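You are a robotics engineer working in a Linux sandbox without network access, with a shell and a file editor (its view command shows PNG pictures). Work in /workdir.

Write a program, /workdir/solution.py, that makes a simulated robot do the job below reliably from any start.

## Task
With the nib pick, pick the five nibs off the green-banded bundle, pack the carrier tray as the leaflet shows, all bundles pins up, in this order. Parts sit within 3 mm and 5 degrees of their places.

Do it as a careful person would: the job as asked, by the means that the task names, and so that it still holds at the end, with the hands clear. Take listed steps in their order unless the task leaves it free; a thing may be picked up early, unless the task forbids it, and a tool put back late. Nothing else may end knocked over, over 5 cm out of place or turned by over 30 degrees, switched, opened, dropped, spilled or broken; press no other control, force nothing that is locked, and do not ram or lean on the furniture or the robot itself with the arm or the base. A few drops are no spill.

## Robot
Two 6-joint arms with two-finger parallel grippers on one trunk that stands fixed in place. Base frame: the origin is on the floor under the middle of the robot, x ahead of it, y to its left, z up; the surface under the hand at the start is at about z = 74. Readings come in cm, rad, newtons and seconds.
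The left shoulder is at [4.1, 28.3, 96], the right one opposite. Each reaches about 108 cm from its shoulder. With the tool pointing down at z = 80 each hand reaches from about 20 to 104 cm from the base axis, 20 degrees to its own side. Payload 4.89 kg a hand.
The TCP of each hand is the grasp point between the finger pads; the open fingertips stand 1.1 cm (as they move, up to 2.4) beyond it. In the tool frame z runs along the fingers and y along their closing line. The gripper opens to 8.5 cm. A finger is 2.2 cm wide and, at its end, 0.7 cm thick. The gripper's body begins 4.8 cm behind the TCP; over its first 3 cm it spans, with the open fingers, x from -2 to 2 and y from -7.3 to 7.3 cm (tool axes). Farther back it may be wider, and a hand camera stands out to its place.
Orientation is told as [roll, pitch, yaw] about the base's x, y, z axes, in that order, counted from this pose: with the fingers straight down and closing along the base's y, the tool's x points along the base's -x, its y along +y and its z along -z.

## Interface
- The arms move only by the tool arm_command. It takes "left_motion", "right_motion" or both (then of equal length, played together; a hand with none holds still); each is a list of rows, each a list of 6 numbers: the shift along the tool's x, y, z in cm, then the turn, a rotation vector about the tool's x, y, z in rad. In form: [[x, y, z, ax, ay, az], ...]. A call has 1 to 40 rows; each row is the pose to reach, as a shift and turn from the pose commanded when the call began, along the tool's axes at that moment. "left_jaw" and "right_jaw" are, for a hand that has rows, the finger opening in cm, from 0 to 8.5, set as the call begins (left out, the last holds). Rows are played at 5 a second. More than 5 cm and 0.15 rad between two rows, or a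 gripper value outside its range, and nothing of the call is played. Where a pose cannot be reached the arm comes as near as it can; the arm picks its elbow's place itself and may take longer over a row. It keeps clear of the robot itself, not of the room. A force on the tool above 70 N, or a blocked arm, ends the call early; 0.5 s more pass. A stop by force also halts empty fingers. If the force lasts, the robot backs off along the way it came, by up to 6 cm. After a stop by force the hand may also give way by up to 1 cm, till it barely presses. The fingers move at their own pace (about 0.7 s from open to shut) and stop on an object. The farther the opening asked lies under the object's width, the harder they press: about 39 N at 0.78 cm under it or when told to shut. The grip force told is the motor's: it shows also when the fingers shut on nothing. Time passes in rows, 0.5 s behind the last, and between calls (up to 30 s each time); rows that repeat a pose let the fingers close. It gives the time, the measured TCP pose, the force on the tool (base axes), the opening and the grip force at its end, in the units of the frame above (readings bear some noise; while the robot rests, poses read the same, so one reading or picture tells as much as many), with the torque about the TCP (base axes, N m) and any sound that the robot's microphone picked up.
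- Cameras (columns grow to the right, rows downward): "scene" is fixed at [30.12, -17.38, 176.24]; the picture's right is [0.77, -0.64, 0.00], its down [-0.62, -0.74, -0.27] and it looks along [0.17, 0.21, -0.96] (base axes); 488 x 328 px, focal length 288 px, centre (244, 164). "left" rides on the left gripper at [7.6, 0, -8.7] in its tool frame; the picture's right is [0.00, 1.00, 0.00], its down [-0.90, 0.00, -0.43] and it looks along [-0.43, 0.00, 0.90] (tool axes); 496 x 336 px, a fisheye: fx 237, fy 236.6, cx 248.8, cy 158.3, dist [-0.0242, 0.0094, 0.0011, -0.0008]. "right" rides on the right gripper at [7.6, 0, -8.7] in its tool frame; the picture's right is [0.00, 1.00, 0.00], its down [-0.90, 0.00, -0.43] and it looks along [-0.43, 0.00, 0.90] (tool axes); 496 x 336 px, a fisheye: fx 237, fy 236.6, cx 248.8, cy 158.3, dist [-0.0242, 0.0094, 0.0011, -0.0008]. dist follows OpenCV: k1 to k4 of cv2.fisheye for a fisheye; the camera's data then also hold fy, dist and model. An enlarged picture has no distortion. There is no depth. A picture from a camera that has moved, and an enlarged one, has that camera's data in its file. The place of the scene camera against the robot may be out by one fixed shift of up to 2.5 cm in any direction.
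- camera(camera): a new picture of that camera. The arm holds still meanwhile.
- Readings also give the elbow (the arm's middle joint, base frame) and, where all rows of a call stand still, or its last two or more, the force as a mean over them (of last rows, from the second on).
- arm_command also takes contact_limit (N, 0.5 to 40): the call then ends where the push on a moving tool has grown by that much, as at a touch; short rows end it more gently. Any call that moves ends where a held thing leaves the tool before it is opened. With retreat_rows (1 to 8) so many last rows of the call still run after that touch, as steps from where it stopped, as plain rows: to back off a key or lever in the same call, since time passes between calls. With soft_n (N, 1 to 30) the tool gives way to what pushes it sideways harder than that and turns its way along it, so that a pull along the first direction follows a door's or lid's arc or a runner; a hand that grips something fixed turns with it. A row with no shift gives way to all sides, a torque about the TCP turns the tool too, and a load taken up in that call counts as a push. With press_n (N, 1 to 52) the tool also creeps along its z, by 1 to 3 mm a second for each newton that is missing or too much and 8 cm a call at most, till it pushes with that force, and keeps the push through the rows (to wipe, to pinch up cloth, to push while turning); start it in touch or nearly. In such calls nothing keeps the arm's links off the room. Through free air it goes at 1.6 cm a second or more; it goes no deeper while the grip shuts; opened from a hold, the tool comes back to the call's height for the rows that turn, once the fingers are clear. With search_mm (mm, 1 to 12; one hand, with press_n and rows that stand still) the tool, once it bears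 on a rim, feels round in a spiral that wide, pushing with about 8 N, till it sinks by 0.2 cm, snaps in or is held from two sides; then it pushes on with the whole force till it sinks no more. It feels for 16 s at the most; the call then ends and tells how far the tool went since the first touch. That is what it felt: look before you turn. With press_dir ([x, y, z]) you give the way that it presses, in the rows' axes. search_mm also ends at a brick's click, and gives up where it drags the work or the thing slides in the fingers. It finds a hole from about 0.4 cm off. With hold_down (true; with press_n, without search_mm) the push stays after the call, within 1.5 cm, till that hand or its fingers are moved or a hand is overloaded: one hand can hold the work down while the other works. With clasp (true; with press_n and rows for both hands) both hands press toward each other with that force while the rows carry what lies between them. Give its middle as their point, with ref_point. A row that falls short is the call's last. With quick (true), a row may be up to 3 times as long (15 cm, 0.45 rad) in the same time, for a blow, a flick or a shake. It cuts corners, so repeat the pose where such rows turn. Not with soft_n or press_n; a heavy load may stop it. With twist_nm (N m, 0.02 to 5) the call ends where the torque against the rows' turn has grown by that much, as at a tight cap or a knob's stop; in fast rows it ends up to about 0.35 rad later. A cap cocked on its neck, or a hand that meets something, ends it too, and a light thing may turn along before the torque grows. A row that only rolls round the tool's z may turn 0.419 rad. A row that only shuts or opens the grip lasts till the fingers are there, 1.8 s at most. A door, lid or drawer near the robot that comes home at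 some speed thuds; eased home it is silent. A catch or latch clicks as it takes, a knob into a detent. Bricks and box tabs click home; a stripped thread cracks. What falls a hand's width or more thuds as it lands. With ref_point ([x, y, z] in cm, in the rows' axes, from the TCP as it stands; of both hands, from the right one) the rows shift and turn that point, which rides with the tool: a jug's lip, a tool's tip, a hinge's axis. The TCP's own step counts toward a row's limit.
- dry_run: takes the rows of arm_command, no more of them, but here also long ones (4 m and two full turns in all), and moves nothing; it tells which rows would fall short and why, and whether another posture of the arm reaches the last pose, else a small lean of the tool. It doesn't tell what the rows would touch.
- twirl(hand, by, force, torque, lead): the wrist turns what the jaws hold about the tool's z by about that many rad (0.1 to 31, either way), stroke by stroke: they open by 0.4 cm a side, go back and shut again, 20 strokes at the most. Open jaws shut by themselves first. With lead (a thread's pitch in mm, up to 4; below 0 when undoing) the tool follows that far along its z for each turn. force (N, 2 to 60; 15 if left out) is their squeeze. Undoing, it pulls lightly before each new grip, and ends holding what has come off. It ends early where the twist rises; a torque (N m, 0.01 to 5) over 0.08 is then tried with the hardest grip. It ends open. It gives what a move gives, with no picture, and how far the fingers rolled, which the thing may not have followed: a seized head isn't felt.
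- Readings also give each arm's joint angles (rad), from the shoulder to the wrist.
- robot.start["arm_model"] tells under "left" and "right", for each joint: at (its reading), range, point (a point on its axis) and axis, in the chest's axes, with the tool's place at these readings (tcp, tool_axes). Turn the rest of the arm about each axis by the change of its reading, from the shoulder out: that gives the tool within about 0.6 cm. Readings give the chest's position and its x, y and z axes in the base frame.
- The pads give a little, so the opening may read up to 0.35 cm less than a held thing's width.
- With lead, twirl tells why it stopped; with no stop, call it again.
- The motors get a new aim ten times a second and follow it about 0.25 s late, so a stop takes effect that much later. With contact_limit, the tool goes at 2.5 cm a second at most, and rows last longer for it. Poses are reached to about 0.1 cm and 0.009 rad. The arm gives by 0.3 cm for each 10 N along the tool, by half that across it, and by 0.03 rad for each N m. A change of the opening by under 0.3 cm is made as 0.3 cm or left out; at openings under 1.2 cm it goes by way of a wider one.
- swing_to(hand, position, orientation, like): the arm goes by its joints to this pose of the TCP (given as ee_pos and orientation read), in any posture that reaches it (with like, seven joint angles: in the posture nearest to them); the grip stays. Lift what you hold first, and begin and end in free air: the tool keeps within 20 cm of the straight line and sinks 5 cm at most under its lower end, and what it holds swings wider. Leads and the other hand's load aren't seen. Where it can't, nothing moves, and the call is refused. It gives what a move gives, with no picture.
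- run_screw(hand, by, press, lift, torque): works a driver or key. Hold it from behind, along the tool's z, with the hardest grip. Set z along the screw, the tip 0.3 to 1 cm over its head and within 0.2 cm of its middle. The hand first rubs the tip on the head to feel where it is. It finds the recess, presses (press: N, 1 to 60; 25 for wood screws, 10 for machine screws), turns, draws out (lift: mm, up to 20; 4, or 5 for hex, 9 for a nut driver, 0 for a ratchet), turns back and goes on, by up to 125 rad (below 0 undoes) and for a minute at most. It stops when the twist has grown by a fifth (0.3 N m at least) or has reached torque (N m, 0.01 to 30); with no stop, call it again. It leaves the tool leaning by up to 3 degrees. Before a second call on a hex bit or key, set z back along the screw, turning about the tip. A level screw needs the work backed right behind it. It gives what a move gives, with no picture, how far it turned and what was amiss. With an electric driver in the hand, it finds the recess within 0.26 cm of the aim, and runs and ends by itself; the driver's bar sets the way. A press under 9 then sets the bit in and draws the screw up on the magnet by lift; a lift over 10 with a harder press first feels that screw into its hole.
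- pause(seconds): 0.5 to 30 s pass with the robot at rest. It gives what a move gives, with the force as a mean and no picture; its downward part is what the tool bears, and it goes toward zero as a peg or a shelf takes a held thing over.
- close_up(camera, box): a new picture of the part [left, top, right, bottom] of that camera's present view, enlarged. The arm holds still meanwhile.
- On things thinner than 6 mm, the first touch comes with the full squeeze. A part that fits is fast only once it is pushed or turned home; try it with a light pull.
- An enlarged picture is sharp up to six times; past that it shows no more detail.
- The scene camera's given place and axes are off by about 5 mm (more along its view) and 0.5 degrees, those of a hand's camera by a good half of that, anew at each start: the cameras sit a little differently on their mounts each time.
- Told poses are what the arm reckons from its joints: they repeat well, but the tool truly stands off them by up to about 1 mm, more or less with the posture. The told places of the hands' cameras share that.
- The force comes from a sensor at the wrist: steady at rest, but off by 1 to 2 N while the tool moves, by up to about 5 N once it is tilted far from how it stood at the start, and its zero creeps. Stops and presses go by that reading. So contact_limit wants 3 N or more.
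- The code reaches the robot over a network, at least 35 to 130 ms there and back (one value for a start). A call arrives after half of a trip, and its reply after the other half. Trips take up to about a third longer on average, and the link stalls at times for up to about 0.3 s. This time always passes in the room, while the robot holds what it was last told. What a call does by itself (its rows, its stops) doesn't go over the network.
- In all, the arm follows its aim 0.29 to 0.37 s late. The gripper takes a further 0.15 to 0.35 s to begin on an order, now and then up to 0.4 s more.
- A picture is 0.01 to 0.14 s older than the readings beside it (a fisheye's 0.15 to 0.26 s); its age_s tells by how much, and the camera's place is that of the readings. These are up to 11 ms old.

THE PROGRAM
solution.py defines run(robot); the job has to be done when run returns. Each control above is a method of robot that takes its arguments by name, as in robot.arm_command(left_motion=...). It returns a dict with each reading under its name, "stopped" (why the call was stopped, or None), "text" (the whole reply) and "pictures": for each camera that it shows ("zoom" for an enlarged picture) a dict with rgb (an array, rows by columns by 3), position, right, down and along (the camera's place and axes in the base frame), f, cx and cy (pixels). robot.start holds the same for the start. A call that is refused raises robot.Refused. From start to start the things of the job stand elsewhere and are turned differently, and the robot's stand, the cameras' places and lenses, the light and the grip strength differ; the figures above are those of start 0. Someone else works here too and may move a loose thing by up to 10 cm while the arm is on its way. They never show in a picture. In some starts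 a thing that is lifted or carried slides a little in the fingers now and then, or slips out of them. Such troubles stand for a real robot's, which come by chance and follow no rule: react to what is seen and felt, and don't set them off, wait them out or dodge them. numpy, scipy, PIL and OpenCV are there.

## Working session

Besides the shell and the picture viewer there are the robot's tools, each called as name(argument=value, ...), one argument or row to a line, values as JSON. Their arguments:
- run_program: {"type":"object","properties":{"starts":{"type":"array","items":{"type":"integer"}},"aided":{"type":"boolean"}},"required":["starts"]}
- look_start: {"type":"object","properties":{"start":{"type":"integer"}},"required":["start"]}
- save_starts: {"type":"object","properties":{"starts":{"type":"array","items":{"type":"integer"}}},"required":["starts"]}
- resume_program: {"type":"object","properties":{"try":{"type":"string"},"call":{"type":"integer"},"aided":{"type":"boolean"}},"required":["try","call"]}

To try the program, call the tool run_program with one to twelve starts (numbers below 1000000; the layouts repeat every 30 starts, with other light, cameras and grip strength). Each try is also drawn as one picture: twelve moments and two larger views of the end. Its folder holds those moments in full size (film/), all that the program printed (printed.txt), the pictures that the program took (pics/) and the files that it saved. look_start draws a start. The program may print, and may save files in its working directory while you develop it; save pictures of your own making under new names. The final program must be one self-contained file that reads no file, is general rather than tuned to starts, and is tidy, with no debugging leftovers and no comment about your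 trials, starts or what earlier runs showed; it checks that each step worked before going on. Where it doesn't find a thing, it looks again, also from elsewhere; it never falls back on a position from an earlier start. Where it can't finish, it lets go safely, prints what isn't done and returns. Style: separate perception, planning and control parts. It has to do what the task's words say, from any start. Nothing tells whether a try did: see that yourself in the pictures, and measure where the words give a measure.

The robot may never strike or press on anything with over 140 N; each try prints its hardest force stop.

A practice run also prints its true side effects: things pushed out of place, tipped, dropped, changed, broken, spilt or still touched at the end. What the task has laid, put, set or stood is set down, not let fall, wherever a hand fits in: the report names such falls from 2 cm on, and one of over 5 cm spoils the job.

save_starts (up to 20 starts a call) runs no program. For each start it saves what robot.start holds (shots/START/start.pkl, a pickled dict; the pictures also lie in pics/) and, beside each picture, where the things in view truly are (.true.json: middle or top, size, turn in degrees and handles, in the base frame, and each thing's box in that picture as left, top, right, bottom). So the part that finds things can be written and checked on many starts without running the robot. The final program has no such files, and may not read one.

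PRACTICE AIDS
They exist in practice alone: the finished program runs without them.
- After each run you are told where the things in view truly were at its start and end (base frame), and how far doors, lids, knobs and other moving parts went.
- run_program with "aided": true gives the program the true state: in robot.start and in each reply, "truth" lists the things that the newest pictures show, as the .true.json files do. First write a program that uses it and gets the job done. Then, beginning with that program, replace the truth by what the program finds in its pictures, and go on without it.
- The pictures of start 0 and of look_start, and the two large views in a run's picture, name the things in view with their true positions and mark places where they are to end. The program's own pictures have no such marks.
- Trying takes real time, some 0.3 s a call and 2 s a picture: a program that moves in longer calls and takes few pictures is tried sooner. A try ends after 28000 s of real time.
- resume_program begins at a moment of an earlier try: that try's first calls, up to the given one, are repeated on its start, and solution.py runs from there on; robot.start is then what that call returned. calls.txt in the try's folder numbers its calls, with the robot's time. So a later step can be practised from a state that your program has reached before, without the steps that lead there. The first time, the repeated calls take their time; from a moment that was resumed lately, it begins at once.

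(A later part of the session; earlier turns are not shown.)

run_program(
  starts=[0,1,4,9],
  aided=true,
)

```text
start 0: the program ran to its end; ended at 803 s after 422 calls; force stops 0; side effects: none; picture: runs/014_start0/film.png
truly, at the start (base frame, cm): nib pick middle [48.0, -6.2, 75.7], turned -90.0 degrees; green-banded bundle middle [46.0, 9.0, 76.0], turned 159.0 degrees; carrier tray middle [70.9, -1.4, 76.2], turned 40.0 degrees; slotted divider middle [66.9, 24.0, 76.3], turned -90.0 degrees; slotted divider middle [70.3, 24.0, 76.3], turned -90.0 degrees; slotted divider middle [73.7, 24.0, 76.3], turned -90.0 degrees; slotted divider middle [77.1, 24.0, 76.3], turned -90.0 degrees; picked tube bundle middle [49.3, 32.6, 76.3], turned -79.0 degrees; picked tube bundle middle [57.0, 33.5, 77.7], turned -44.0 degrees; picked tube bundle middle [50.5, 22.2, 76.3], turned 88.0 degrees; picked tube bundle middle [58.2, 23.1, 76.3], turned -86.0 degrees; picked tube bundle middle [47.8, -28.4, 77.7], turned 74.0 degrees; picked tube bundle middle [55.6, -27.8, 76.3], turned 97.0 degrees; picked tube bundle middle [48.5, -38.7, 76.3], turned -83.0 degrees; picked tube bundle middle [56.3, -38.2, 77.7], turned -166.0 degrees; dust hood middle [75.1, -26.3, 77.2], turned -83.0 degrees
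truly, at the end (base frame, cm): nib pick middle [48.0, -6.1, 75.7], turned -90.0 degrees; green-banded bundle middle [61.7, 9.2, 77.4], turned -28.0 degrees; carrier tray middle [71.0, -1.4, 76.2], turned 40.0 degrees; slotted divider middle [69.4, 0.5, 76.3], turned 40.0 degrees; slotted divider middle [72.6, -3.3, 76.3], turned -140.0 degrees; slotted divider middle [72.9, 0.2, 76.3], turned 130.0 degrees; slotted divider middle [69.1, -3.0, 76.3], turned 130.0 degrees; picked tube bundle middle [49.3, 32.6, 76.3], turned -79.0 degrees; picked tube bundle middle [57.0, 33.5, 77.7], turned -44.0 degrees; picked tube bundle middle [50.5, 22.2, 76.3], turned 88.0 degrees; picked tube bundle middle [58.2, 23.1, 76.3], turned -86.0 degrees; picked tube bundle middle [47.8, -28.4, 77.7], turned 74.0 degrees; picked tube bundle middle [55.6, -27.8, 76.3], turned 97.0 degrees; picked tube bundle middle [48.5, -38.7, 76.3], turned -83.0 degrees; picked tube bundle middle [56.3, -38.2, 77.7], turned -166.0 degrees; dust hood middle [75.1, -26.3, 77.2], turned -83.0 degrees
load:1800
[734s c388 v89]    reply right stopped in row 10 (right hand): CONTACT [ 0.009  0.011 -0.82 ] [-0.4  0.5  1.5] 4.07 []
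[734s c388 v89] set down green bundle [ 62.025 -11.863  74.   ] 0.02
[740s c391 v89] take green bundle [ 62.036 -11.866  76.95 ] [ 62.036 -11.866  80.53 ] [ 0.  0. -1.] 5.6
[747s c394 v90]   seen green bundle [ 61.99 -11.86  77.39] change [-0.05  0.01  0.  ] [  -0.    -0.  -144.9] vs truth [-0.11  0.04 -0.01] yaw 6.4/151.0 tilt 0.0/0
[754s c397 v90] gap 4.07
[758s c400 v91] refit_held green bundle 0.45
[758s c400 v91]   seen green bundle [69.18 -1.1  87.99] change [-2.67  0.29  2.1 ] [ 2.  14.   2.4] vs truth [-2.02  0.2   1.99] yaw 4.6/146.0 tilt 14.0/0
[758s c401 v92] refit tray 0.99
[758s c401 v92]   seen tray [70.94 -1.38 74.1 ] change [-0.09 -0.06  0.  ] [0.  0.  0.1] vs truth [-0.06  0.02 -2.1 ] yaw 40.5/40.0 tilt 0.0/0
[761s c403 v93] refit_held green bundle 0.61
[761s c403 v93]   seen green bundle [73.04 -1.62 84.7 ] change [ 2.88 -0.36 -1.3 ] [ -1.8 -12.   -2.3] vs truth [-0.26  0.18  0.1 ] yaw -0.0/143.0 tilt 12.2/14
[761s c404 v94] refit tray 0.99
[761s c404 v94]   seen tray [70.93 -1.35 74.1 ] change [-0.01  0.03  0.  ] [ 0.  0. -0.] vs truth [-0.07  0.05 -2.1 ] yaw 40.4/40.0 tilt 0.0/0
[763s c406 v95] refit_held green bundle 0.39
Could not yet put the green bundle in the middle: the green bundle does not show where it should be in the right hand.
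[763s c406 v95]   at persist:1844 > pack_green:2068 > pack_bundle:2063 > seat:1928 > hover:1954 > confirm_load:1800
[775s c410 v95]    reply right stopped in row 7 (right hand): CONTACT [-0.047 -0.018 -0.968] [-0.5  0.   0.9] 4.07 []
[775s c410 v95] set down green bundle [61.922  9.13  74.   ] 0.17
[780s c413 v95] take green bundle [61.929  9.123 76.95 ] [61.929  9.123 80.53 ] [ 0.  0. -1.] 5.6
Could not yet put the green bundle in the middle: the green bundle is not where it was.
[794s c417 v96]   at persist:1844 > pack_green:2068 > pack_bundle:2062 > take:1885 > confirm:1789
[796s c419 v97] looked for green bundle [61.929  9.123 76.   ] 0.0 [array([61.701,  9.148, 76.95 ])]
[796s c419 v97] take green bundle [61.701  9.148 76.95 ] [61.701  9.148 80.53 ] [ 0.  0. -1.] 5.6
Could not yet put the green bundle in the middle: the green bundle is not where it was.
[799s c421 v98]   at persist:1844 > pack_green:2068 > pack_bundle:2062 > take:1885 > confirm:1789
Not done: put the green bundle in the middle; pack the eight other bundles; fit the hood
[803s c422 v98] real 1195 cpu 38

start 1: the program ran to its end; ended at 944 s after 541 calls; force stops 0; side effects: none; picture: runs/014_start1/film.png
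truly, at the start (base frame, cm): nib pick middle [58.0, -6.2, 75.7], turned -90.0 degrees; green-banded bundle middle [56.7, 8.4, 76.0], turned 176.0 degrees; carrier tray middle [78.8, 2.1, 76.2], turned -99.0 degrees; slotted divider middle [76.9, 24.0, 76.3], turned -90.0 degrees; slotted divider middle [80.3, 24.0, 76.3], turned -90.0 degrees; slotted divider middle [83.7, 24.0, 76.3], turned -90.0 degrees; slotted divider middle [87.1, 24.0, 76.3], turned -90.0 degrees; picked tube bundle middle [58.7, 33.5, 76.3], turned -85.0 degrees; picked tube bundle middle [66.4, 33.7, 77.7], turned -49.0 degrees; picked tube bundle middle [58.8, 23.1, 76.3], turned 83.0 degrees; picked tube bundle middle [66.6, 23.2, 76.3], turned -91.0 degrees; picked tube bundle middle [58.0, -23.9, 77.7], turned 68.0 degrees; picked tube bundle middle [65.8, -24.1, 76.3], turned 91.0 degrees; picked tube bundle middle [57.7, -34.2, 76.3], turned -89.0 degrees; picked tube bundle middle [65.5, -34.5, 77.7], turned -172.0 degrees; dust hood middle [85.6, -31.8, 77.2], turned -44.0 degrees
truly, at the end (base frame, cm): nib pick middle [58.0, -6.1, 75.7], turned -90.0 degrees; green-banded bundle middle [78.6, 2.3, 77.8], turned -54.0 degrees; carrier tray middle [78.9, 2.0, 76.2], turned -99.0 degrees; slotted divider middle [81.3, 1.6, 76.3], turned 81.0 degrees; slotted divider middle [76.4, 2.4, 76.3], turned 81.0 degrees; slotted divider middle [79.3, 4.5, 76.3], turned 171.0 degrees; slotted divider middle [78.4, -0.5, 76.3], turned 171.0 degrees; picked tube bundle middle [79.6, 7.0, 77.8], turned -55.0 degrees; picked tube bundle middle [74.8, 7.6, 77.8], turned 77.0 degrees; picked tube bundle middle [84.6, 6.3, 77.8], turned -54.0 degrees; picked tube bundle middle [73.8,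 2.8, 77.8], turned -54.0 degrees; picked tube bundle middle [78.1, -2.9, 77.8], turned 104.0 degrees; picked tube bundle middle [65.8, -24.1, 76.3], turned -158.0 degrees; picked tube bundle middle [73.0, -2.3, 77.8], turned 35.0 degrees; picked tube bundle middle [83.0, -3.6, 77.8], turned -138.0 degrees; dust hood middle [85.6, -31.8, 77.2], turned -44.0 degrees
([84.643,  6.088, 77.398]), array([73.967,  2.768, 77.398]), array([83.028, -3.781, 77.398]), array([78.094, -2.973, 77.398]), array([73.102, -2.309, 77.35 ]), array([ 65.855, -24.648,  76.3  ])]
Could not yet pack the eight other bundles: the right hand has no way to grasp the bundle.
[931s c532 v125]   at persist:1844 > pack_bundles:2077 > pack_bundle:2060 > take:1881
[933s c534 v126] looked for bundle [ 65.855 -24.648  76.   ] 0.0 [array([74.774,  7.703, 77.398]), array([79.709,  6.895, 77.398]), array([84.643,  6.088, 77.398]), array([73.967,  2.768, 77.398]), array([83.028, -3.781, 77.398]), array([78.094, -2.973, 77.398]), array([73.102, -2.309, 77.35 ]), array([ 65.888, -24.584,  76.3  ])]
Could not yet pack the eight other bundles: the right hand has no way to grasp the bundle.
[933s c534 v126]   at persist:1844 > pack_bundles:2077 > pack_bundle:2060 > take:1881
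[936s c536 v127] looked for bundle [ 65.888 -24.584  76.   ] 0.0 [array([74.774,  7.703, 77.398]), array([79.709,  6.895, 77.398]), array([84.643,  6.088, 77.398]), array([73.967,  2.768, 77.398]), array([83.028, -3.781, 77.398]), array([78.094, -2.973, 77.398]), array([73.102, -2.309, 77.35 ]), array([ 65.895, -24.594,  76.3  ])]
Could not yet pack the eight other bundles: the right hand has no way to grasp the bundle.
[936s c536 v127]   at persist:1844 > pack_bundles:2077 > pack_bundle:2060 > take:1881
[938s c538 v128] looked for bundle [ 65.895 -24.594  76.   ] 0.0 [array([74.774,  7.703, 77.398]), array([79.709,  6.895, 77.398]), array([84.643,  6.088, 77.398]), array([73.967,  2.768, 77.398]), array([83.028, -3.781, 77.398]), array([78.094, -2.973, 77.398]), array([73.102, -2.309, 77.35 ]), array([ 65.888, -24.586,  76.3  ])]
Could not yet pack the eight other bundles: the right hand has no way to grasp the bundle.
[938s c538 v128]   at persist:1844 > pack_bundles:2077 > pack_bundle:2060 > take:1881
[940s c540 v129] looked for bundle [ 65.888 -24.586  76.   ] 0.0 [array([74.774,  7.703, 77.398]), array([79.709,  6.895, 77.398]), array([84.643,  6.088, 77.398]), array([73.967,  2.768, 77.398]), array([83.028, -3.781, 77.398]), array([78.094, -2.973, 77.398]), array([73.102, -2.309, 77.35 ]), array([ 65.89 , -24.594,  76.3  ])]
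Could not yet pack the eight other bundles: the right hand has no way to grasp the bundle.
[940s c540 v129]   at persist:1844 > pack_bundles:2077 > pack_bundle:2060 > take:1881
Not done: pack the eight other bundles; fit the hood
[944s c541 v129] real 1393 cpu 45

start 4: the program ran to its end; ended at 763 s after 419 calls; force stops 0; side effects: none; picture: runs/014_start4/film.png
truly, at the start (base frame, cm): nib pick middle [48.0, 3.8, 75.7], turned -90.0 degrees; green-banded bundle middle [52.0, 13.9, 76.0], turned -179.0 degrees; carrier tray middle [69.0, 8.8, 76.2], turned 63.0 degrees; slotted divider middle [66.9, 34.0, 76.3], turned -90.0 degrees; slotted divider middle [70.3, 34.0, 76.3], turned -90.0 degrees; slotted divider middle [73.7, 34.0, 76.3], turned -90.0 degrees; slotted divider middle [77.1, 34.0, 76.3], turned -90.0 degrees; picked tube bundle middle [47.8, 44.7, 76.3], turned -81.0 degrees; picked tube bundle middle [55.5, 45.3, 77.7], turned -46.0 degrees; picked tube bundle middle [48.6, 34.3, 76.3], turned 86.0 degrees; picked tube bundle middle [56.3, 34.9, 76.3], turned -88.0 degrees; picked tube bundle middle [49.4, -14.4, 77.7], turned 70.0 degrees; picked tube bundle middle [57.2, -14.3, 76.3], turned 93.0 degrees; picked tube bundle middle [49.4, -24.7, 76.3], turned -87.0 degrees; picked tube bundle middle [57.3, -24.7, 77.7], turned -170.0 degrees; dust hood middle [76.5, -24.2, 77.2], turned -113.0 degrees
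truly, at the end (base frame, cm): nib pick middle [48.0, 3.9, 75.7], turned -90.0 degrees; green-banded bundle middle [69.0, 8.8, 77.8], turned -72.0 degrees; carrier tray middle [69.0, 8.7, 76.2], turned 63.0 degrees; slotted divider middle [71.2, 7.5, 76.3], turned -117.0 degrees; slotted divider middle [66.8, 9.8, 76.3], turned -117.0 degrees; slotted divider middle [70.2, 10.9, 76.3], turned 153.0 degrees; slotted divider middle [67.8, 6.5, 76.3], turned 153.0 degrees; picked tube bundle middle [71.2, 12.9, 77.8], turned 109.0 degrees; picked tube bundle middle [66.6, 15.2, 77.8], turned 61.0 degrees; picked tube bundle middle [48.6, 34.3, 76.3], turned 94.0 degrees; picked tube bundle middle [56.3, 34.9, 76.3], turned 95.0 degrees; picked tube bundle middle [49.4, -14.4, 77.7], turned 70.0 degrees; picked tube bundle middle [57.2, -14.3, 76.3], turned 93.0 degrees; picked tube bundle middle [49.4, -24.7, 76.3], turned -87.0 degrees; picked tube bundle middle [57.3, -24.7, 77.7], turned -170.0 degrees; dust hood middle [76.5, -24.2, 77.2], turned -113.0 degrees
76.3  ]), array([ 57.296, -14.718,  76.3  ]), array([66.827, 15.484, 77.451]), array([71.142, 13.043, 77.35 ]), array([48.628, 33.919, 76.3  ]), array([56.413, 35.346, 76.3  ])]
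Could not yet pack the eight other bundles: the left hand has no way to grasp the bundle.
[751s c410 v99]   at persist:1844 > pack_bundles:2077 > pack_bundle:2060 > take:1881
[754s c412 v100] looked for bundle [48.628 33.919 76.   ] 0.0 [array([ 49.428, -14.326,  77.25 ]), array([ 57.237, -24.735,  77.25 ]), array([ 49.416, -24.296,  76.3  ]), array([ 57.296, -14.718,  76.3  ]), array([66.827, 15.484, 77.451]), array([71.142, 13.043, 77.35 ]), array([48.636, 33.919, 76.3  ]), array([56.413, 35.346, 76.3  ])]
Could not yet pack the eight other bundles: the left hand has no way to grasp the bundle.
[754s c412 v100]   at persist:1844 > pack_bundles:2077 > pack_bundle:2060 > take:1881
[756s c414 v101] looked for bundle [48.636 33.919 76.   ] 0.0 [array([ 49.428, -14.326,  77.25 ]), array([ 57.237, -24.735,  77.25 ]), array([ 49.416, -24.296,  76.3  ]), array([ 57.296, -14.718,  76.3  ]), array([66.827, 15.484, 77.451]), array([71.142, 13.043, 77.35 ]), array([48.633, 33.919, 76.3  ]), array([56.413, 35.346, 76.3  ])]
Could not yet pack the eight other bundles: the left hand has no way to grasp the bundle.
[756s c414 v101]   at persist:1844 > pack_bundles:2077 > pack_bundle:2060 > take:1881
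[758s c416 v102] looked for bundle [48.633 33.919 76.   ] 0.0 [array([ 49.428, -14.326,  77.25 ]), array([ 57.237, -24.735,  77.25 ]), array([ 49.416, -24.296,  76.3  ]), array([ 57.296, -14.718,  76.3  ]), array([66.827, 15.484, 77.451]), array([71.142, 13.043, 77.35 ]), array([48.642, 33.919, 76.3  ]), array([56.413, 35.346, 76.3  ])]
Could not yet pack the eight other bundles: the left hand has no way to grasp the bundle.
[758s c416 v102]   at persist:1844 > pack_bundles:2077 > pack_bundle:2060 > take:1881
[760s c418 v103] looked for bundle [48.642 33.919 76.   ] 0.0 [array([ 49.428, -14.326,  77.25 ]), array([ 57.237, -24.735,  77.25 ]), array([ 49.416, -24.296,  76.3  ]), array([ 57.296, -14.718,  76.3  ]), array([66.827, 15.484, 77.451]), array([71.142, 13.043, 77.35 ]), array([48.634, 33.919, 76.3  ]), array([56.413, 35.346, 76.3  ])]
Could not yet pack the eight other bundles: the left hand has no way to grasp the bundle.
[760s c418 v103]   at persist:1844 > pack_bundles:2077 > pack_bundle:2060 > take:1881
Not done: pack the eight other bundles; fit the hood
[763s c419 v103] real 1153 cpu 41

start 9: the program ran to its end; ended at 792 s after 466 calls; force stops 0; side effects: ct bundle2 is still touched; picture: runs/014_start9/film.png
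truly, at the start (base frame, cm): nib pick middle [58.0, -11.2, 75.7], turned -90.0 degrees; green-banded bundle middle [56.2, 3.8, 76.0], turned 141.0 degrees; carrier tray middle [77.7, -5.4, 76.2], turned 15.0 degrees; slotted divider middle [76.9, 19.0, 76.3], turned -90.0 degrees; slotted divider middle [80.3, 19.0, 76.3], turned -90.0 degrees; slotted divider middle [83.7, 19.0, 76.3], turned -90.0 degrees; slotted divider middle [87.1, 19.0, 76.3], turned -90.0 degrees; picked tube bundle middle [60.7, 33.4, 76.3], turned -92.0 degrees; picked tube bundle middle [68.5, 32.6, 77.7], turned -57.0 degrees; picked tube bundle middle [59.5, 23.1, 76.3], turned 75.0 degrees; picked tube bundle middle [67.2, 22.2, 76.3], turned -99.0 degrees; picked tube bundle middle [59.5, -31.6, 77.7], turned 69.0 degrees; picked tube bundle middle [67.3, -31.7, 76.3], turned 92.0 degrees; picked tube bundle middle [59.3, -41.9, 76.3], turned -88.0 degrees; picked tube bundle middle [67.1, -42.1, 77.7], turned -171.0 degrees; dust hood middle [86.8, -27.8, 77.2], turned -92.0 degrees
truly, at the end (base frame, cm): nib pick middle [58.1, -11.1, 75.7], turned -90.0 degrees; green-banded bundle middle [77.7, -5.6, 77.8], turned 153.0 degrees; carrier tray middle [77.7, -5.4, 76.2], turned 15.0 degrees; slotted divider middle [78.3, -7.9, 76.3], turned -165.0 degrees; slotted divider middle [77.1, -3.0, 76.3], turned -165.0 degrees; slotted divider middle [80.1, -4.8, 76.3], turned 105.0 degrees; slotted divider middle [75.3, -6.1, 76.3], turned 105.0 degrees; picked tube bundle middle [60.7, 33.4, 76.3], turned -67.0 degrees; picked tube bundle middle [81.3, 0.8, 77.8], turned -84.0 degrees; picked tube bundle middle [69.7, 5.8, 80.8], turned 56.0 degrees; picked tube bundle middle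 [67.2, 22.2, 76.3], turned -74.0 degrees; picked tube bundle middle [59.5, -31.6, 77.7], turned 69.0 degrees; picked tube bundle middle [67.3, -31.7, 76.3], turned 92.0 degrees; picked tube bundle middle [59.3, -41.9, 76.3], turned -88.0 degrees; picked tube bundle middle [67.1, -42.1, 77.7], turned -171.0 degrees; dust hood middle [86.8, -27.8, 77.2], turned -92.0 degrees
 0.  ] [  -0.    -0.  -150.6] vs truth [-0.05 -0.01 -0.01] yaw 64.6/-152.0 tilt 0.0/0
[755s c441 v111] take bundle [70.748  6.585 76.95 ] [70.748  6.585 80.53 ] [ 0.  0. -1.] 5.6
[757s c443 v112]   seen bundle [70.76  6.59 77.39] change [0.01 0.   0.  ] [ 0.   0.  -0.2] vs truth [-0.04 -0.01 -0.01] yaw 64.4/-152.0 tilt 0.0/0
[763s c446 v112] gap 4.09
[767s c449 v113] refit_held bundle 0.4
[767s c449 v113]   seen bundle [74.84  0.45 87.97] change [-2.33  1.44  2.  ] [13.   6.5 -2.4] vs truth [-1.56  1.15  1.97] yaw 32.9/178.0 tilt 14.5/1
[767s c450 v114] refit tray 0.99
[767s c450 v114]   seen tray [77.75 -5.35 74.09] change [-0.01  0.01  0.  ] [ 0.  0. -0.] vs truth [ 0.05  0.05 -2.11] yaw 15.2/15.0 tilt 0.0/0
[769s c452 v115] refit_held bundle 0.41
[769s c452 v115]   seen bundle [76.38 -0.56 86.23] change [ 0.04 -0.14  0.13] [-1.9 -0.9  6.3] vs truth [-2.02  1.14  1.53] yaw 40.6/-179.0 tilt 2.1/15
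[769s c453 v116] refit tray 0.98
[769s c453 v116]   seen tray [77.75 -5.36 74.09] change [ 0.01 -0.01  0.  ] [ 0.  0. -0.] vs truth [ 0.05  0.04 -2.11] yaw 15.2/15.0 tilt 0.0/0
[772s c455 v116]    reply left stopped in row 4 (left hand): CONTACT [-1.529  0.039 -6.925] [-0.1  0.4 -0.5] 4.09 []
[772s c455 v116] lowered bundle 7.59 [-0.1  0.4 -0.5]
Could not yet pack the eight other bundles: the bundle does not go into its place.
[773s c456 v116]   at persist:1844 > pack_bundles:2077 > pack_bundle:2063 > seat:1934
[781s c459 v116]    reply left stopped in row 5 (left hand): CONTACT [-0.319  0.059 -1.455] [-0.1  0.  -0.4] 4.09 []
[781s c459 v116] set down bundle [71.926  6.898 74.   ] 1.99
Could not yet pack the eight other bundles: something is in the way of setting the bundle down.
[782s c460 v116]   at persist:1843 > restore_order:1861 > put_down:1923 > set_down:1906
[786s c462 v116]    reply left stopped in row 4 (left hand): CONTACT [-0.311 -0.004 -1.447] [0.1 0.7 0.1] 4.09 []
[786s c462 v116] set down bundle [71.928  6.859 74.   ] 1.98
Could not yet pack the eight other bundles: something is in the way of setting the bundle down.
[787s c463 v116]   at persist:1843 > restore_order:1861 > put_down:1923 > set_down:1906
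[790s c465 v116]    reply left stopped in row 5 (left hand): CONTACT [-0.356 -0.018 -1.426] [ 0.9  0.7 -0.2] 4.09 []
[790s c465 v116] set down bundle [71.888  6.869 74.   ] 1.97
While withdrawing the left hand: something is in the way of setting the bundle down.
Not done: pack the eight other bundles; fit the hood
[792s c466 v116] real 1215 cpu 39
```

```bash
cd /workdir && for s in 0 1 4 9; do echo "=== $s"; grep -nE "STEP|Could not|misfit|lowered|set down|tray goal|While" runs/014_start$s/printed.txt | cut -c1-150; done
```

```text
=== 0
1:[0s c0 v0] STEP look over the bench
11:[118s c59 v25] STEP pick the nibs off the green bundle
99:[368s c217 v57] set down pick [47.933 -6.227 75.7  ] 0.05
101:[390s c225 v57] set down green bundle [55.816 10.13  74.   ] 0.15
102:[396s c228 v57] STEP fit divider 1
112:[421s c240 v60] lowered divider 3.5 [ 0.  -0.6  0. ]
113:Could not yet fit divider 1: the divider does not go into its place.
116:[433s c244 v60] set down divider [ 62.14  -12.255  75.9  ] -0.01
126:[463s c259 v63] lowered divider 3.45 [ 0.2 -1.1 -0.4]
127:Could not yet fit divider 1: the divider does not go into its place.
130:[480s c264 v63] set down divider [63.557 10.191 75.9  ] 0.04
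140:[513s c280 v66] lowered divider -0.06 [ 0.6 -1.   0.6]
145:[521s c286 v68] misfit divider 0.26781975669146524
146:[521s c286 v68] STEP fit divider 2
156:[546s c298 v71] lowered divider -0.04 [ 0.3 -1.1  1.4]
161:[553s c304 v73] misfit divider 0.262192451473279
162:[553s c304 v73] STEP fit divider 3
172:[580s c317 v76] lowered divider -0.19 [ 0.2 -0.4  1. ]
177:[588s c323 v78] misfit divider 0.19324256381676314
178:[588s c323 v78] STEP fit divider 4
188:[618s c337 v81] lowered divider -0.06 [ 0.1 -0.8  0.9]
193:[625s c343 v83] misfit divider 0.17103705502173747
194:[625s c343 v83] STEP put the green bundle in the middle
199:Could not yet put the green bundle in the middle: the green bundle does not show where it should be in the left hand.
202:[653s c355 v85] set down green bundle [60.483  7.699 74.   ] 0.02
207:Could not yet put the green bundle in the middle: the green bundle does not show where it should be in the left hand.
210:[691s c371 v87] set down green bundle [ 60.501 -10.4    74.   ] -0.01
215:Could not yet put the green bundle in the middle: the green bundle does not show where it should be in the right hand.
218:[734s c388 v89] set down green bundle [ 62.025 -11.863  74.   ] 0.02
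231:Could not yet put the green bundle in the middle: the green bundle does not show where it should be in the right hand.
234:[775s c410 v95] set down green bundle [61.922  9.13  74.   ] 0.17
236:Could not yet put the green bundle in the middle: the green bundle is not where it was.
240:Could not yet put the green bundle in the middle: the green bundle is not where it was.
=== 1
1:[0s c0 v0] STEP look over the bench
11:[112s c59 v25] STEP pick the nibs off the green bundle
99:[355s c224 v57] set down pick [58.006 -6.248 75.7  ] 0.03
101:[377s c232 v57] set down green bundle [61.655 10.718 74.   ] 0.01
102:[381s c235 v57] STEP fit divider 1
112:[409s c248 v60] lowered divider -0.07 [0.  0.3 1.9]
117:[416s c254 v62] misfit divider 0.2456144045570148
118:[416s c254 v62] STEP fit divider 2
128:[447s c268 v65] lowered divider -0.09 [0.6 0.2 1.4]
133:[454s c274 v67] misfit divider 0.25821338766834373
134:[454s c274 v67] STEP fit divider 3
144:[482s c287 v70] lowered divider -0.04 [ 1.3 -0.7  0.7]
149:[489s c293 v72] misfit divider 0.2550296528973218
150:[489s c293 v72] STEP fit divider 4
160:[513s c305 v75] lowered divider -0.05 [1.4 0.4 0.7]
165:[519s c311 v77] misfit divider 0.1751091999487423
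166:[519s c311 v77] STEP put the green bundle in the middle
175:[542s c323 v80] lowered green bundle -0.35 [ 0.7 -0.3  1.6]
179:[548s c329 v82] misfit green bundle 0.31226613338075
180:[548s c329 v82] STEP pack the eight other bundles
189:[568s c340 v85] lowered bundle 3.27 [-0.3  0.   1.2]
190:Could not yet pack the eight other bundles: the bundle does not go into its place.
193:[582s c345 v85] set down bundle [65.588  7.658 74.   ] -0.53
202:[614s c361 v88] lowered bundle 0.02 [ 1.1 -0.1  0. ]
206:[620s c367 v90] misfit bundle 0.12002297872510916
212:[644s c377 v91] set down bundle [59.934 33.8   74.3  ] 0.04
221:[674s c392 v94] lowered bundle -0.06 [0.2 0.  0.5]
225:[680s c398 v96] misfit bundle 0.02335616126482896
231:[709s c409 v97] set down bundle [58.832 22.608 74.3  ] 0.02
240:[738s c424 v100] lowered bundle -0.06 [0.8 0.  2.1]
244:[744s c430 v102] misfit bundle 0.16268564953443687
250:[767s c440 v103] set down bundle [65.057 23.495 74.3  ] 0.02
259:[796s c455 v106] lowered bundle -0.03 [1.3 0.1 1.6]
263:[802s c461 v108] misfit bundle 0.1097159556824731
272:[832s c474 v111] lowered bundle -0.12 [-0.1 -1.5 -0.9]
276:[838s c480 v113] misfit bundle 0.0909356267614416
285:[861s c492 v116] lowered bundle 0.05 [-0.5 -1.2 -1.6]
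289:[867s c498 v118] misfit bundle 0.12530930440074228
295:[892s c509 v119] set down bundle [ 59.178 -33.877  74.3  ] 0.07
304:[922s c524 v122] lowered bundle -0.24 [ 0.3 -1.2 -0.5]
308:[928s c530 v124] misfit bundle 0.15396790512895037
309:Could not yet pack the eight other bundles: the right hand has no way to grasp the bundle.
312:Could not yet pack the eight other bundles: the right hand has no way to grasp the bundle.
315:Could not yet pack the eight other bundles: the right hand has no way to grasp the bundle.
318:Could not yet pack the eight other bundles: the right hand has no way to grasp the bundle.
321:Could not yet pack the eight other bundles: the right hand has no way to grasp the bundle.
324:Could not yet pack the eight other bundles: the right hand has no way to grasp the bundle.
=== 4
1:[0s c0 v0] STEP look over the bench
11:[113s c59 v25] STEP pick the nibs off the green bundle
67:[291s c166 v45] set down pick [48.051  3.833 75.7  ] 0.04
69:[313s c174 v45] set down green bundle [53.222 20.829 74.   ] 0.01
70:[318s c177 v45] STEP fit divider 1
80:[343s c189 v48] lowered divider 0.2 [0.3 0.7 0.5]
85:[350s c195 v50] misfit divider 0.2614337721857143
86:[350s c195 v50] STEP fit divider 2
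96:[374s c207 v53] lowered divider -0.01 [-0.1  0.6  1. ]
101:[380s c213 v55] misfit divider 0.2629941957178937
102:[380s c213 v55] STEP fit divider 3
112:[410s c227 v58] lowered divider -0.05 [-0.3  0.5  1.1]
117:[417s c233 v60] misfit divider 0.24229799745026395
118:[417s c233 v60] STEP fit divider 4
128:[444s c247 v63] lowered divider -0.04 [0.  0.9 0.3]
133:[451s c253 v65] misfit divider 0.16431315734473004
134:[451s c253 v65] STEP put the green bundle in the middle
143:[475s c265 v68] lowered green bundle -0.1 [-0.2  0.5  0.5]
147:[481s c271 v70] misfit green bundle 0.0325418987864829
148:[481s c271 v70] STEP pack the eight other bundles
161:[505s c285 v75] lowered bundle 3.1 [0.  0.7 0.1]
162:Could not yet pack the eight other bundles: the bundle does not go into its place.
164:[520s c290 v75] set down bundle [59.396 19.95  74.   ] -0.64
175:[549s c307 v79] lowered bundle 3.24 [-0.1  0.9 -0.6]
176:Could not yet pack the eight other bundles: the bundle does not go into its place.
179:[563s c312 v79] set down bundle [59.311 19.971 74.   ] -0.44
190:[592s c329 v83] lowered bundle 3.09 [-0.5  0.9 -0.7]
191:Could not yet pack the eight other bundles: the bundle does not go into its place.
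194:[606s c334 v83] set down bundle [59.297 19.993 74.   ] -0.56
205:[640s c352 v87] lowered bundle -0.3 [0.  0.1 0.4]
209:[646s c358 v89] misfit bundle 0.23125282669721225
215:[669s c367 v90] set down bundle [50.652 45.2   74.3  ] -0.04
224:[698s c381 v93] lowered bundle 3.85 [-0.3  0.   0.2]
225:Could not yet pack the eight other bundles: the bundle does not go into its place.
228:[710s c386 v93] set down bundle [75.843 20.69  74.   ] 0.25
237:[742s c402 v96] lowered bundle -0.2 [-0.4  0.   0.3]
241:[748s c408 v98] misfit bundle 0.22194725334860094
242:Could not yet pack the eight other bundles: the left hand has no way to grasp the bundle.
245:Could not yet pack the eight other bundles: the left hand has no way to grasp the bundle.
248:Could not yet pack the eight other bundles: the left hand has no way to grasp the bundle.
251:Could not yet pack the eight other bundles: the left hand has no way to grasp the bundle.
254:Could not yet pack the eight other bundles: the left hand has no way to grasp the bundle.
257:Could not yet pack the eight other bundles: the left hand has no way to grasp the bundle.
=== 9
1:[0s c0 v0] STEP look over the bench
11:[114s c59 v25] STEP pick the nibs off the green bundle
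91:[329s c206 v54] set down pick [ 58.    -11.205  75.7  ] 0.07
93:[351s c214 v54] set down green bundle [62.597  9.313 74.   ] 0.01
94:[356s c217 v54] STEP fit divider 1
104:[382s c229 v57] lowered divider -0.02 [-0.6  0.5  0.6]
109:[388s c235 v59] misfit divider 0.16206000046449803
110:[388s c235 v59] STEP fit divider 2
120:[413s c247 v62] lowered divider 0.01 [0.1 0.3 1.2]
125:[419s c253 v64] misfit divider 0.24550011742427447
126:[419s c253 v64] STEP fit divider 3
136:[446s c266 v67] lowered divider -0.02 [-0.1  0.1  0.8]
141:[453s c272 v69] misfit divider 0.2513523833886916
142:[453s c272 v69] STEP fit divider 4
152:[483s c286 v72] lowered divider -0.02 [-0.1  0.3  0.3]
157:[490s c292 v74] misfit divider 0.20790394580742977
158:[490s c292 v74] STEP put the green bundle in the middle
175:[513s c309 v81] lowered green bundle 4.07 [-0.2 -0.2  0.7]
176:Could not yet put the green bundle in the middle: the green bundle does not go into its place.
179:[524s c313 v81] set down green bundle [70.168  6.697 74.   ] 0.61
190:[556s c331 v85] lowered green bundle 0.62 [0.  0.5 0.8]
194:[562s c337 v87] misfit green bundle 0.04772879003837042
195:[562s c337 v87] STEP pack the eight other bundles
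204:[588s c349 v90] lowered bundle 0.01 [-0.6  0.3  0.6]
208:[594s c355 v92] misfit bundle 0.12619003640598717
214:[619s c365 v93] set down bundle [60.891 24.299 74.3  ] 0.02
231:[647s c385 v100] lowered bundle 3.98 [-0.6  0.2 -0.6]
232:Could not yet pack the eight other bundles: the bundle does not go into its place.
235:[660s c390 v100] set down bundle [71.988  6.964 74.   ] 0.5
244:[688s c405 v103] lowered bundle 3.31 [ 0.7 -1.   0.1]
245:Could not yet pack the eight other bundles: the bundle does not go into its place.
248:[702s c410 v103] set down bundle [71.954  6.987 74.   ] -0.26
265:[734s c431 v110] lowered bundle 4.23 [-0.1  0.1  0.8]
266:Could not yet pack the eight other bundles: the bundle does not go into its place.
269:[744s c435 v110] set down bundle [71.893  6.951 74.   ] 0.77
284:[772s c455 v116] lowered bundle 7.59 [-0.1  0.4 -0.5]
285:Could not yet pack the eight other bundles: the bundle does not go into its place.
288:[781s c459 v116] set down bundle [71.926  6.898 74.   ] 1.99
289:Could not yet pack the eight other bundles: something is in the way of setting the bundle down.
292:[786s c462 v116] set down bundle [71.928  6.859 74.   ] 1.98
293:Could not yet pack the eight other bundles: something is in the way of setting the bundle down.
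296:[790s c465 v116] set down bundle [71.888  6.869 74.   ] 1.97
297:While withdrawing the left hand: something is in the way of setting the bundle down.
```

```bash
cd /workdir && cat src/c_view.py src/d_fit.py src/f_bundle.py
```

```text
# ------------------------------------------------------ perception: pictures

class View:
    """An enlarged picture with the place of the camera that took it."""

    def __init__(self, picture, correction=np.zeros(6)):
        self.rgb = np.asarray(picture["rgb"]).astype(np.float32)
        self.told = camera_pose(picture)
        self.eye = self.told.nudged(correction)
        self.focal = float(picture["f"])
        self.centre = np.array([picture["cx"], picture["cy"]]) - 0.5
        self.size = np.array(self.rgb.shape[1::-1])
        self.blocked = np.zeros(self.rgb.shape[:2], bool)

    def seen_in(self, frame):
        """The same picture, with its camera given in another frame."""
        view = copy.copy(self)
        view.eye = frame.inverse() @ self.eye
        return view

    def project(self, points, eye=None):
        q = (eye or self.eye).local(points)
        return self.centre + self.focal * q[..., :2] / np.maximum(q[..., 2:], 0.1)

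    def rays(self, pixels):
        q = (np.asarray(pixels, float) - self.centre) / self.focal
        rays = np.concatenate([q, np.ones_like(q[..., :1])], axis=-1) @ self.eye.R.T
        return rays / np.linalg.norm(rays, axis=-1, keepdims=True)

    def on_plane(self, pixels, point, normal=UP):
        rays = self.rays(pixels)
        return self.eye.p + rays * ((np.asarray(point) - self.eye.p) @ normal / (rays @ normal))[..., None]

    def at_height(self, pixels, z):
        return self.on_plane(pixels, UP * z)

    def scale(self, point):
        """Pixels per cm at a point."""
        return self.focal / self.eye.local(point)[..., 2]

    def sample(self, pixels, image=None):
        image = self.rgb if image is None else image
        pixels = np.asarray(pixels, np.float32)
        flat = pixels.reshape(-1, 2)
        padded = np.vstack([flat, np.zeros((-len(flat) % 512 + 512, 2), np.float32)]).reshape(-1, 512, 2)
        values = cv2.remap(image, padded, None, cv2.INTER_LINEAR, borderMode=cv2.BORDER_REPLICATE)
        return values.reshape((-1,) + image.shape[2:])[:len(flat)].reshape(pixels.shape[:-1] + image.shape[2:])

    def silhouette(self, solids, margin=0.0):
        """The pixels that the convex solids cover, grown by `margin` pixels."""
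        mask = np.zeros(self.rgb.shape[:2], np.uint8)
        for solid in solids:
            corners = np.clip(self.project(solid), -20000, 20000).round().astype(np.int32)
            cv2.fillConvexPoly(mask, cv2.convexHull(corners), 1)
        if margin < 1 or not mask.any():
            return mask > 0
        return cv2.distanceTransform(1 - mask, cv2.DIST_L2, 3) <= margin

    def shows(self, pixels, hidden=None, border=3):
        """Which pixels lie in the picture and are hidden neither by the gripper nor by `hidden`."""
        inside = np.all((pixels >= border) & (pixels <= self.size - 1 - border), axis=-1)
        column, row = np.moveaxis(np.clip(pixels, 0, self.size - 1).round().astype(int), -1, 0)
        return inside & ~(self.blocked if hidden is None else self.blocked | hidden)[row, column]


def camera_pose(picture):
    axes = np.column_stack([picture["right"], picture["down"], picture["along"]])
    return Pose(picture["position"], Rotation.from_matrix(axes).as_matrix())


def triangulate(views, pixels):
    """The point nearest to the sight lines through the given pixels."""
    A, b = np.zeros((3, 3)), np.zeros(3)
    for view, pixel in zip(views, pixels):
        ray = view.rays(pixel)
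        across = np.eye(3) - np.outer(ray, ray)
        A, b = A + across, b + across @ view.eye.p
    return np.linalg.solve(A, b)


def blueness(rgb):
    return (rgb[..., 2] - np.maximum(rgb[..., 0], 0.6 * rgb[..., 1])) / (rgb[..., 2] + rgb[..., 0] + 20)


def blue_excess(rgb):
    return rgb[..., 2] - rgb[..., 0]


def paleness(rgb):
    return rgb[..., :2].mean(axis=-1)


def greyness(rgb):
    return rgb.min(axis=-1)


def warmth(rgb):
    return 250 * (rgb[..., 0] - rgb[..., 2]) / (rgb[..., 0] + rgb[..., 2] + 40)


# ------------------------------------------------ perception: outline fitting

def hull_of(pixels):
    return cv2.convexHull(pixels.astype(np.float32), returnPoints=False)[:, 0]


def hull_normals(corners):
    along = np.roll(corners, -1, axis=0) - corners
    normals = np.column_stack([along[:, 1], -along[:, 0]]) / np.maximum(np.linalg.norm(along, axis=1), 1e-9)[:, None]
    return normals * np.sign(np.sum(normals * (corners - corners.mean(axis=0))))


def covered(view, pixels, solids, margin):
    """Which pixels lie within `margin` pixels of the picture of any of the convex solids."""
    hit = np.zeros(len(pixels), bool)
    for solid in solids:
        corners = view.project(solid)
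        corners = corners[hull_of(corners)]
        normals = hull_normals(corners)
        hit |= (pixels @ normals.T - np.sum(corners * normals, axis=1)).max(axis=1) < margin
    return hit


def outline(view, pose, parts, spacing=5.0):
    """Points (in the thing's frame) on the outline of its convex parts, with outward normals in the picture."""
    points, normals = [], []
    for index, part in enumerate(parts):
        pixels = view.project(pose(part))
        order = hull_of(pixels)
        lengths = np.linalg.norm(np.roll(pixels[order], -1, axis=0) - pixels[order], axis=1)
        ends = np.cumsum(lengths)
        places = np.arange(spacing / 2, min(ends[-1], 6000), spacing)
        side = np.searchsorted(ends, places)
        share = (1 - (ends[side] - places) / lengths[side])[:, None]
        found = part[order[side]] * (1 - share) + part[np.roll(order, -1)[side]] * share
        others = [pose(p) for i, p in enumerate(parts) if i != index]
        free = ~covered(view, view.project(pose(found)), others, 1.0)
        points.append(found[free])
        normals.append(hull_normals(pixels[order])[side][free])
    return np.vstack(points), np.vstack(normals)


def picture_normals(view, pose, points, outward):
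    """Unit vectors in the picture along which the points move when they go `outward`."""
    normals = view.project(pose(points + 0.02 * np.asarray(outward))) - view.project(pose(points))
    return normals / (np.linalg.norm(normals, axis=1, keepdims=True) + 1e-9)


def profiles(view, image, pixels, normals, reach):
    """Values of `image` along each normal, in half-pixel steps, smoothed along the edge."""
    steps = np.arange(-reach - 3, reach + 3.1, 0.5)
    tangents = normals[:, ::-1] * [1, -1]
    lines = pixels[:, None] + steps[None, :, None] * normals[:, None]
    return steps, np.mean([view.sample(lines + k * tangents[:, None], image) for k in (-2, -1, 0, 1, 2)], axis=0)


def pick_peaks(steps, response, reach, least, share):
    """Per row, the place of the last peak that is at least `least` and `share` of the highest."""
    before, here, after = response[:, :-2], response[:, 1:-1], response[:, 2:]
    peaks = (here > before) & (here >= after) & (here > least) & (np.abs(steps[1:-1]) <= reach)
    peaks &= here >= share * np.where(peaks, here, 0).max(axis=1, keepdims=True)
    index = peaks.shape[1] - 1 - np.argmax(peaks[:, ::-1], axis=1)
    a, b, c = (v[np.arange(len(index)), index] for v in (before, here, after))
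    return steps[index + 1] + 0.25 * (a - c) / np.minimum(a - 2 * b + c, -1e-6), peaks.any(axis=1)


class Edges:
    """Where a picture shows the edges that belong to given points of a model."""

    def __init__(self, view, pose, points, normals, image, reach, least, hidden=None, share=0.35, ridge=0.0, either=False):
        pixels = view.project(pose(points))
        usable = view.shows(pixels, hidden) & view.shows(pixels + normals * (2 + reach / 2), hidden)
        self.view, self.tried = view, int(usable.sum())
        self.points, self.normals, self.pixels = points[usable], normals[usable], pixels[usable]
        if self.tried:
            steps, values = profiles(view, image, self.pixels, self.normals, reach + 2 * ridge)
            if ridge:
                response = ndimage.gaussian_filter1d(values, 2 * ridge, axis=1, order=2, mode="nearest") * -(2 * ridge) ** 2
            else:
                response = ndimage.gaussian_filter1d(values, 2.0, axis=1, order=1, mode="nearest") * -5
            offsets, found = pick_peaks(steps, np.abs(response) if either else response, reach, least, share)
            self.pixels = (self.pixels + offsets[:, None] * self.normals)[found]
            self.points, self.normals = self.points[found], self.normals[found]

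    def misses(self, pose, eye=None):
        return np.sum((self.view.project(pose(self.points), eye) - self.pixels) * self.normals, axis=1)


def fit_pose(pose, measure, freedoms, reaches, slack=1.0):
    """Moves a pose till its model lies on the edges that `measure(pose, reach)` finds.

    `freedoms` are rows of shift and turn in the thing's own axes, each scaled to what is plausible.
    Gives the pose and the share of the model's points that found their edge.
    """
    freedoms = np.asarray(freedoms, float)
    for reach in reaches:
        edges = measure(pose, reach)
        if sum(len(e.points) for e in edges) < 12:
            return pose, 0.0
        misses = lambda x: np.concatenate([e.misses(pose.nudged(x @ freedoms)) for e in edges] + [0.3 * x])
        result = least_squares(misses, np.zeros(len(freedoms)), loss="cauchy", f_scale=slack * max(0.5, reach / 5))
        pose = pose.nudged(result.x @ freedoms)
    good = np.sum(np.abs(result.fun[:-len(freedoms)]) < 1.2 * slack)
    return pose, float(good / max(sum(e.tried for e in edges), 30))


def free(x=0.0, y=0.0, z=0.0, roll=0.0, pitch=0.0, yaw=0.0):
    scales = np.diag([x, y, z, roll, pitch, yaw])
    return scales[scales.any(axis=1)]


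# ------------------------------------------------------- perception: bundles

# A bundle's frame has its origin on the cap end and z toward the pins.

def band_pixels(rgb, green):
    red, verdant, blue = np.moveaxis(rgb, -1, 0)
    if green:
        return verdant - np.maximum(red, blue) > 12 + 0.1 * verdant
    return (red - blue > 15 + 0.33 * red) & (verdant > 0.55 * red) & (verdant < red)


def wedge_stencil(top, yaw):
    along, across = top.stencil(2.0, yaw)
    radius, angle = np.hypot(along, across), np.abs(wrap(np.arctan2(across, along), FIFTH))
    seam = radius * np.sin(FIFTH / 2 - angle)
    return np.float32(np.clip(np.minimum(seam - 0.1, 1.92 - radius) / 0.12, 0, 1)), np.float32(radius < 2.0)


def standing_bundles(view, centre, half, floor):
    """Bundles that show their five pale wedges from above. `floor(point)` is the height that they stand at."""
    top = TopMap([view], floor(centre) + CORE, centre, half + 2.0, 0.1)
    image = np.float32(paleness(top.rgb))
    yaws, scores = np.arange(0, FIFTH - 0.01, np.radians(6)), []
    for yaw in yaws:
        wedges, disc = wedge_stencil(top, yaw)
        mean = lambda values, stencil: top.mean_under(values, stencil, 0.6)
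        bright, level = mean(image, wedges), mean(image, disc)
        inner = disc * (np.hypot(*top.stencil(2.0, 0.0)) < 1.5)
        seams = (bright - mean(image, inner * (1 - wedges))) / (bright + 20)
        spread = np.sqrt(np.maximum(mean(image ** 2, wedges) - bright ** 2, 0)) / (bright + 20)
        scores.append(np.minimum(seams, (bright - level) / (bright + 20) * 3) - spread)
    found = []
    for pose, _ in top.best_places(scores, yaws, 0.05, 3.0, 9):
        pose.p = view.at_height(view.project(pose.p), floor(pose.p) + CORE) - UP * CORE
        pose, share = fit_wedges(view, pose, free(x=0.3, y=0.3, yaw=0.1), 0.25)
        if share > 0.45:
            found.append(pose)
    return found


def wedge_edges(view, pose, reach):
    points, normals = map(np.vstack, zip(*(outline(view, pose, [wedge], 3.0) for wedge in WEDGES)))
    return Edges(view, pose, points, normals, paleness(view.rgb), reach, 5, share=1.0)


def fit_wedges(view, pose, freedoms, doubt=0.3):
    scale = view.scale(pose([0, 0, CORE]))
    reaches = [max(2.0, scale * r) for r in (doubt, 0.15, 0.1, 0.1)]
    return fit_pose(pose, lambda p, reach: [wedge_edges(view, p, reach)], freedoms, reaches, max(0.6, scale / 30))


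def lying_pose(view, pixels, floor):
    """The pose of a lying bundle from the pixels of its band, with either end as the pin end."""
    level = view.at_height(pixels, floor + 2.0)
    rays, points = view.rays(pixels), level
    for _ in range(4):
        flat = points[:, :2] - points[:, :2].mean(axis=0)
        across = np.r_[np.linalg.eigh(flat.T @ flat)[1][:, 1], 0]
        along = np.cross(across, UP)
        slant = rays - np.outer(rays @ along, along)
        low, high = np.percentile(level @ across, [1, 99])
        aside = (level @ across - (low + high) / 2) / np.linalg.norm(slant, axis=1)
        miss, ahead = aside * slant[:, 2], aside * (slant @ across)
        depth = (np.sqrt(np.maximum(2.1 ** 2 - miss ** 2, 0)) + ahead) / np.linalg.norm(slant, axis=1)
        points = level - rays * depth[:, None]
    middle = across * (low + high) / 2 + along * np.median(points @ along) + UP * (floor + 2.0)
    return Pose(middle - along * BAND, np.column_stack([UP, np.cross(along, UP), along])), high - low


def flipped(pose):
    return pose @ Pose([0, 0, 2 * BAND], HALF_TURN)


def skin(view, pose, low, high, radius=2.0, spread=0.6):
    """Colours on the side of a bundle that faces the camera, between two distances from the cap end."""
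    facing = bearing(pose.local(view.eye.p))
    points = np.array([heading(facing + a) * radius + UP * z
                       for z in np.linspace(low, high, 5) for a in np.linspace(-spread, spread, 15)])
    pixels = view.project(pose(points))
    return view.sample(pixels)[view.shows(pixels)]


def cap_likeness(view, pose):
    """How much the end at the origin looks like the opaque, bluish cap."""
    tip, cap, core = skin(view, pose, 0.08, 0.25), skin(view, pose, 0.42, 0.7), skin(view, pose, 1.1, 2.3)
    if min(len(tip), len(cap), len(core)) < 20:
        return None
    level = np.median(paleness(core)) + 1
    tint = (np.median(blue_excess(cap)) - np.median(blue_excess(core))) / level
    return min(tint, 0.1) + 0.1 * min(np.median(paleness(tip)) / level, 1.0)


def body_edges(view, pose, reach):
    points, normals = outline(view, pose, [cylinder(2.0, 0, RIM)], 3.0)
    useful = points[:, 2] < CORE - 0.4
    return Edges(view, pose, points[useful], normals[useful], paleness(view.rgb), reach, 8, share=0.6)


def fit_body(view, pose):
    scale = view.scale(pose.p)
    return fit_pose(pose, lambda p, reach: [body_edges(view, p, reach)], free(y=0.4, z=0.4, roll=0.15),
                    [max(2.0, scale * r) for r in (0.6, 0.35, 0.25)], max(0.8, scale / 9))


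def lying_bundles(view, floor, green):
    """Bundles whose band runs over them as they lie."""
    band = band_pixels(view.rgb, green) & ~view.blocked
    labels, count = ndimage.label(ndimage.binary_dilation(band, iterations=2))
    found = []
    for label in range(1, count + 1):
        pixels = np.argwhere(band & (labels == label))[:, ::-1]
        if len(pixels) < 15:
            continue
        pose, width = lying_pose(view, pixels, floor(view.at_height(pixels.mean(axis=0), TABLE + 3.5)))
        ends = [cap_likeness(view, p) for p in (pose, flipped(pose))]
        if not 3.2 < width < 5.0 or None in ends:
            continue
        pose, share = fit_body(view, pose if ends[0] > ends[1] else flipped(pose))
        sides = [np.median(paleness(skin(view, pose, *zone)) if len(skin(view, pose, *zone)) else 0) for zone in ((1, 2.4), (3.5, 5))]
        if share > 0.5 and min(sides) > 0.75 * max(sides):
            found.append(pose)
    return found


def band_count(view, pose, green):
    """At how many of some points round a bundle's waist a band of that colour shows."""
    return int(band_pixels(skin(view, pose, BAND - 0.3, BAND + 0.3, spread=1.0), green).sum())


def bundles(view, centre, half, floor, green):
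    standing = [pose for pose in standing_bundles(view, centre, half, floor)
                if band_count(view, pose, not green) <= max(3, band_count(view, pose, green))]
    return standing + [pose for pose in lying_bundles(view, floor, green)
                       if all(apart(pose([0, 0, BAND]), other.p) > 3.0 for other in standing)]


# ---------------------------------------------- perception: cap end and nibs
# The cap's frame has z pointing out of the bundle and x through one nib.

def rim_edges(view, cap, reach):
    """The pale rims of the five caps, which run in pairs beside the seams."""
    pair = np.array([[r, side * RIM_OFFSET, 0] for side in (-1, 1) for r in np.arange(0.45, 1.8, 0.05)])
    angles = (np.arange(5) + 0.5) * FIFTH
    points = np.vstack([pair @ about_z(a).T for a in angles])
    aside = np.repeat([heading(a + np.pi / 2) for a in angles], len(pair), axis=0)
    scale = view.scale(cap.p)
    return Edges(view, cap, points, picture_normals(view, cap, points, aside), view.rgb.mean(axis=-1),
                 reach * scale, 1.0, share=1.0, ridge=0.04 * scale)


def rim_star(view, guess, doubt):
    """Where the five pairs of rims meet, in the plane of a guess."""
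    top = TopMap([view.seen_in(guess)], 0.0, (0, 0), doubt + 2.1, RIM_OFFSET / 3)
    level = np.log(top.rgb.mean(axis=-1) + 10)
    lines = []
    for yaw in np.radians(np.arange(0, 360, 3.0)):
        strip = Strip(top, yaw)
        turned = cv2.blur(strip.take(level), (3, 5))
        ridge = np.clip(turned - (strip.aside(turned, -RIM_OFFSET) + strip.aside(turned, RIM_OFFSET)) / 2, -0.15, 0.15)
        pair = np.minimum(strip.aside(ridge, -RIM_OFFSET), strip.aside(ridge, RIM_OFFSET))
        lines.append(strip.give(strip.mean(pair, 0.4, 1.8)))
    stars = np.reshape(lines, (5, 24) + level.shape).mean(axis=0)
    places = top.best_places(stars, np.radians(np.arange(0, 72, 3.0)) + FIFTH / 2, 0.012, 0.15, 2)
    log("star", [round(score, 3) for _, score in places])
    return guess @ places[0][0] if places else None


def find_cap(views, guess, doubt):
    """The pose of a cap end that faces the camera, from views taken side by side; None if it is not there."""
    stars = [rim_star(view, guess, doubt) for view in views]
    if any(star is None for star in stars):
        return None
    cap = Pose(triangulate(views, [view.project(star.p) for view, star in zip(views, stars)]), stars[0].R)
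    cap, share = fit_pose(cap, lambda p, reach: [rim_edges(view, p, reach) for view in views],
                          free(0.2, 0.2, 0.3, 0.01, 0.01, 0.1), [0.09, 0.07, 0.06], 1.5)
    log("cap share", round(share, 2))
    fifths = round(bearing(guess.R.T @ cap.R[:, 0]) / FIFTH)
    return cap @ Pose(R=about_z(-fifths * FIFTH)) if share > 0.55 else None


def nib_relief(view, nib):
    """How strongly the picture is shaded where a nib would be, in grey levels."""
    scale = view.scale(nib)
    grey = cv2.GaussianBlur(view.rgb.mean(axis=-1), (0, 0), 0.03 * scale)
    offsets = np.vstack([ring(r, 0)[:, :2] for r in (0.04, 0.08, 0.12, 0.16)])
    values = view.sample(view.project(nib) + offsets * scale, grey)
    plane = np.column_stack([offsets, np.ones(len(offsets))])
    return float(np.std(values - plane @ np.linalg.lstsq(plane, values, rcond=None)[0]))
```

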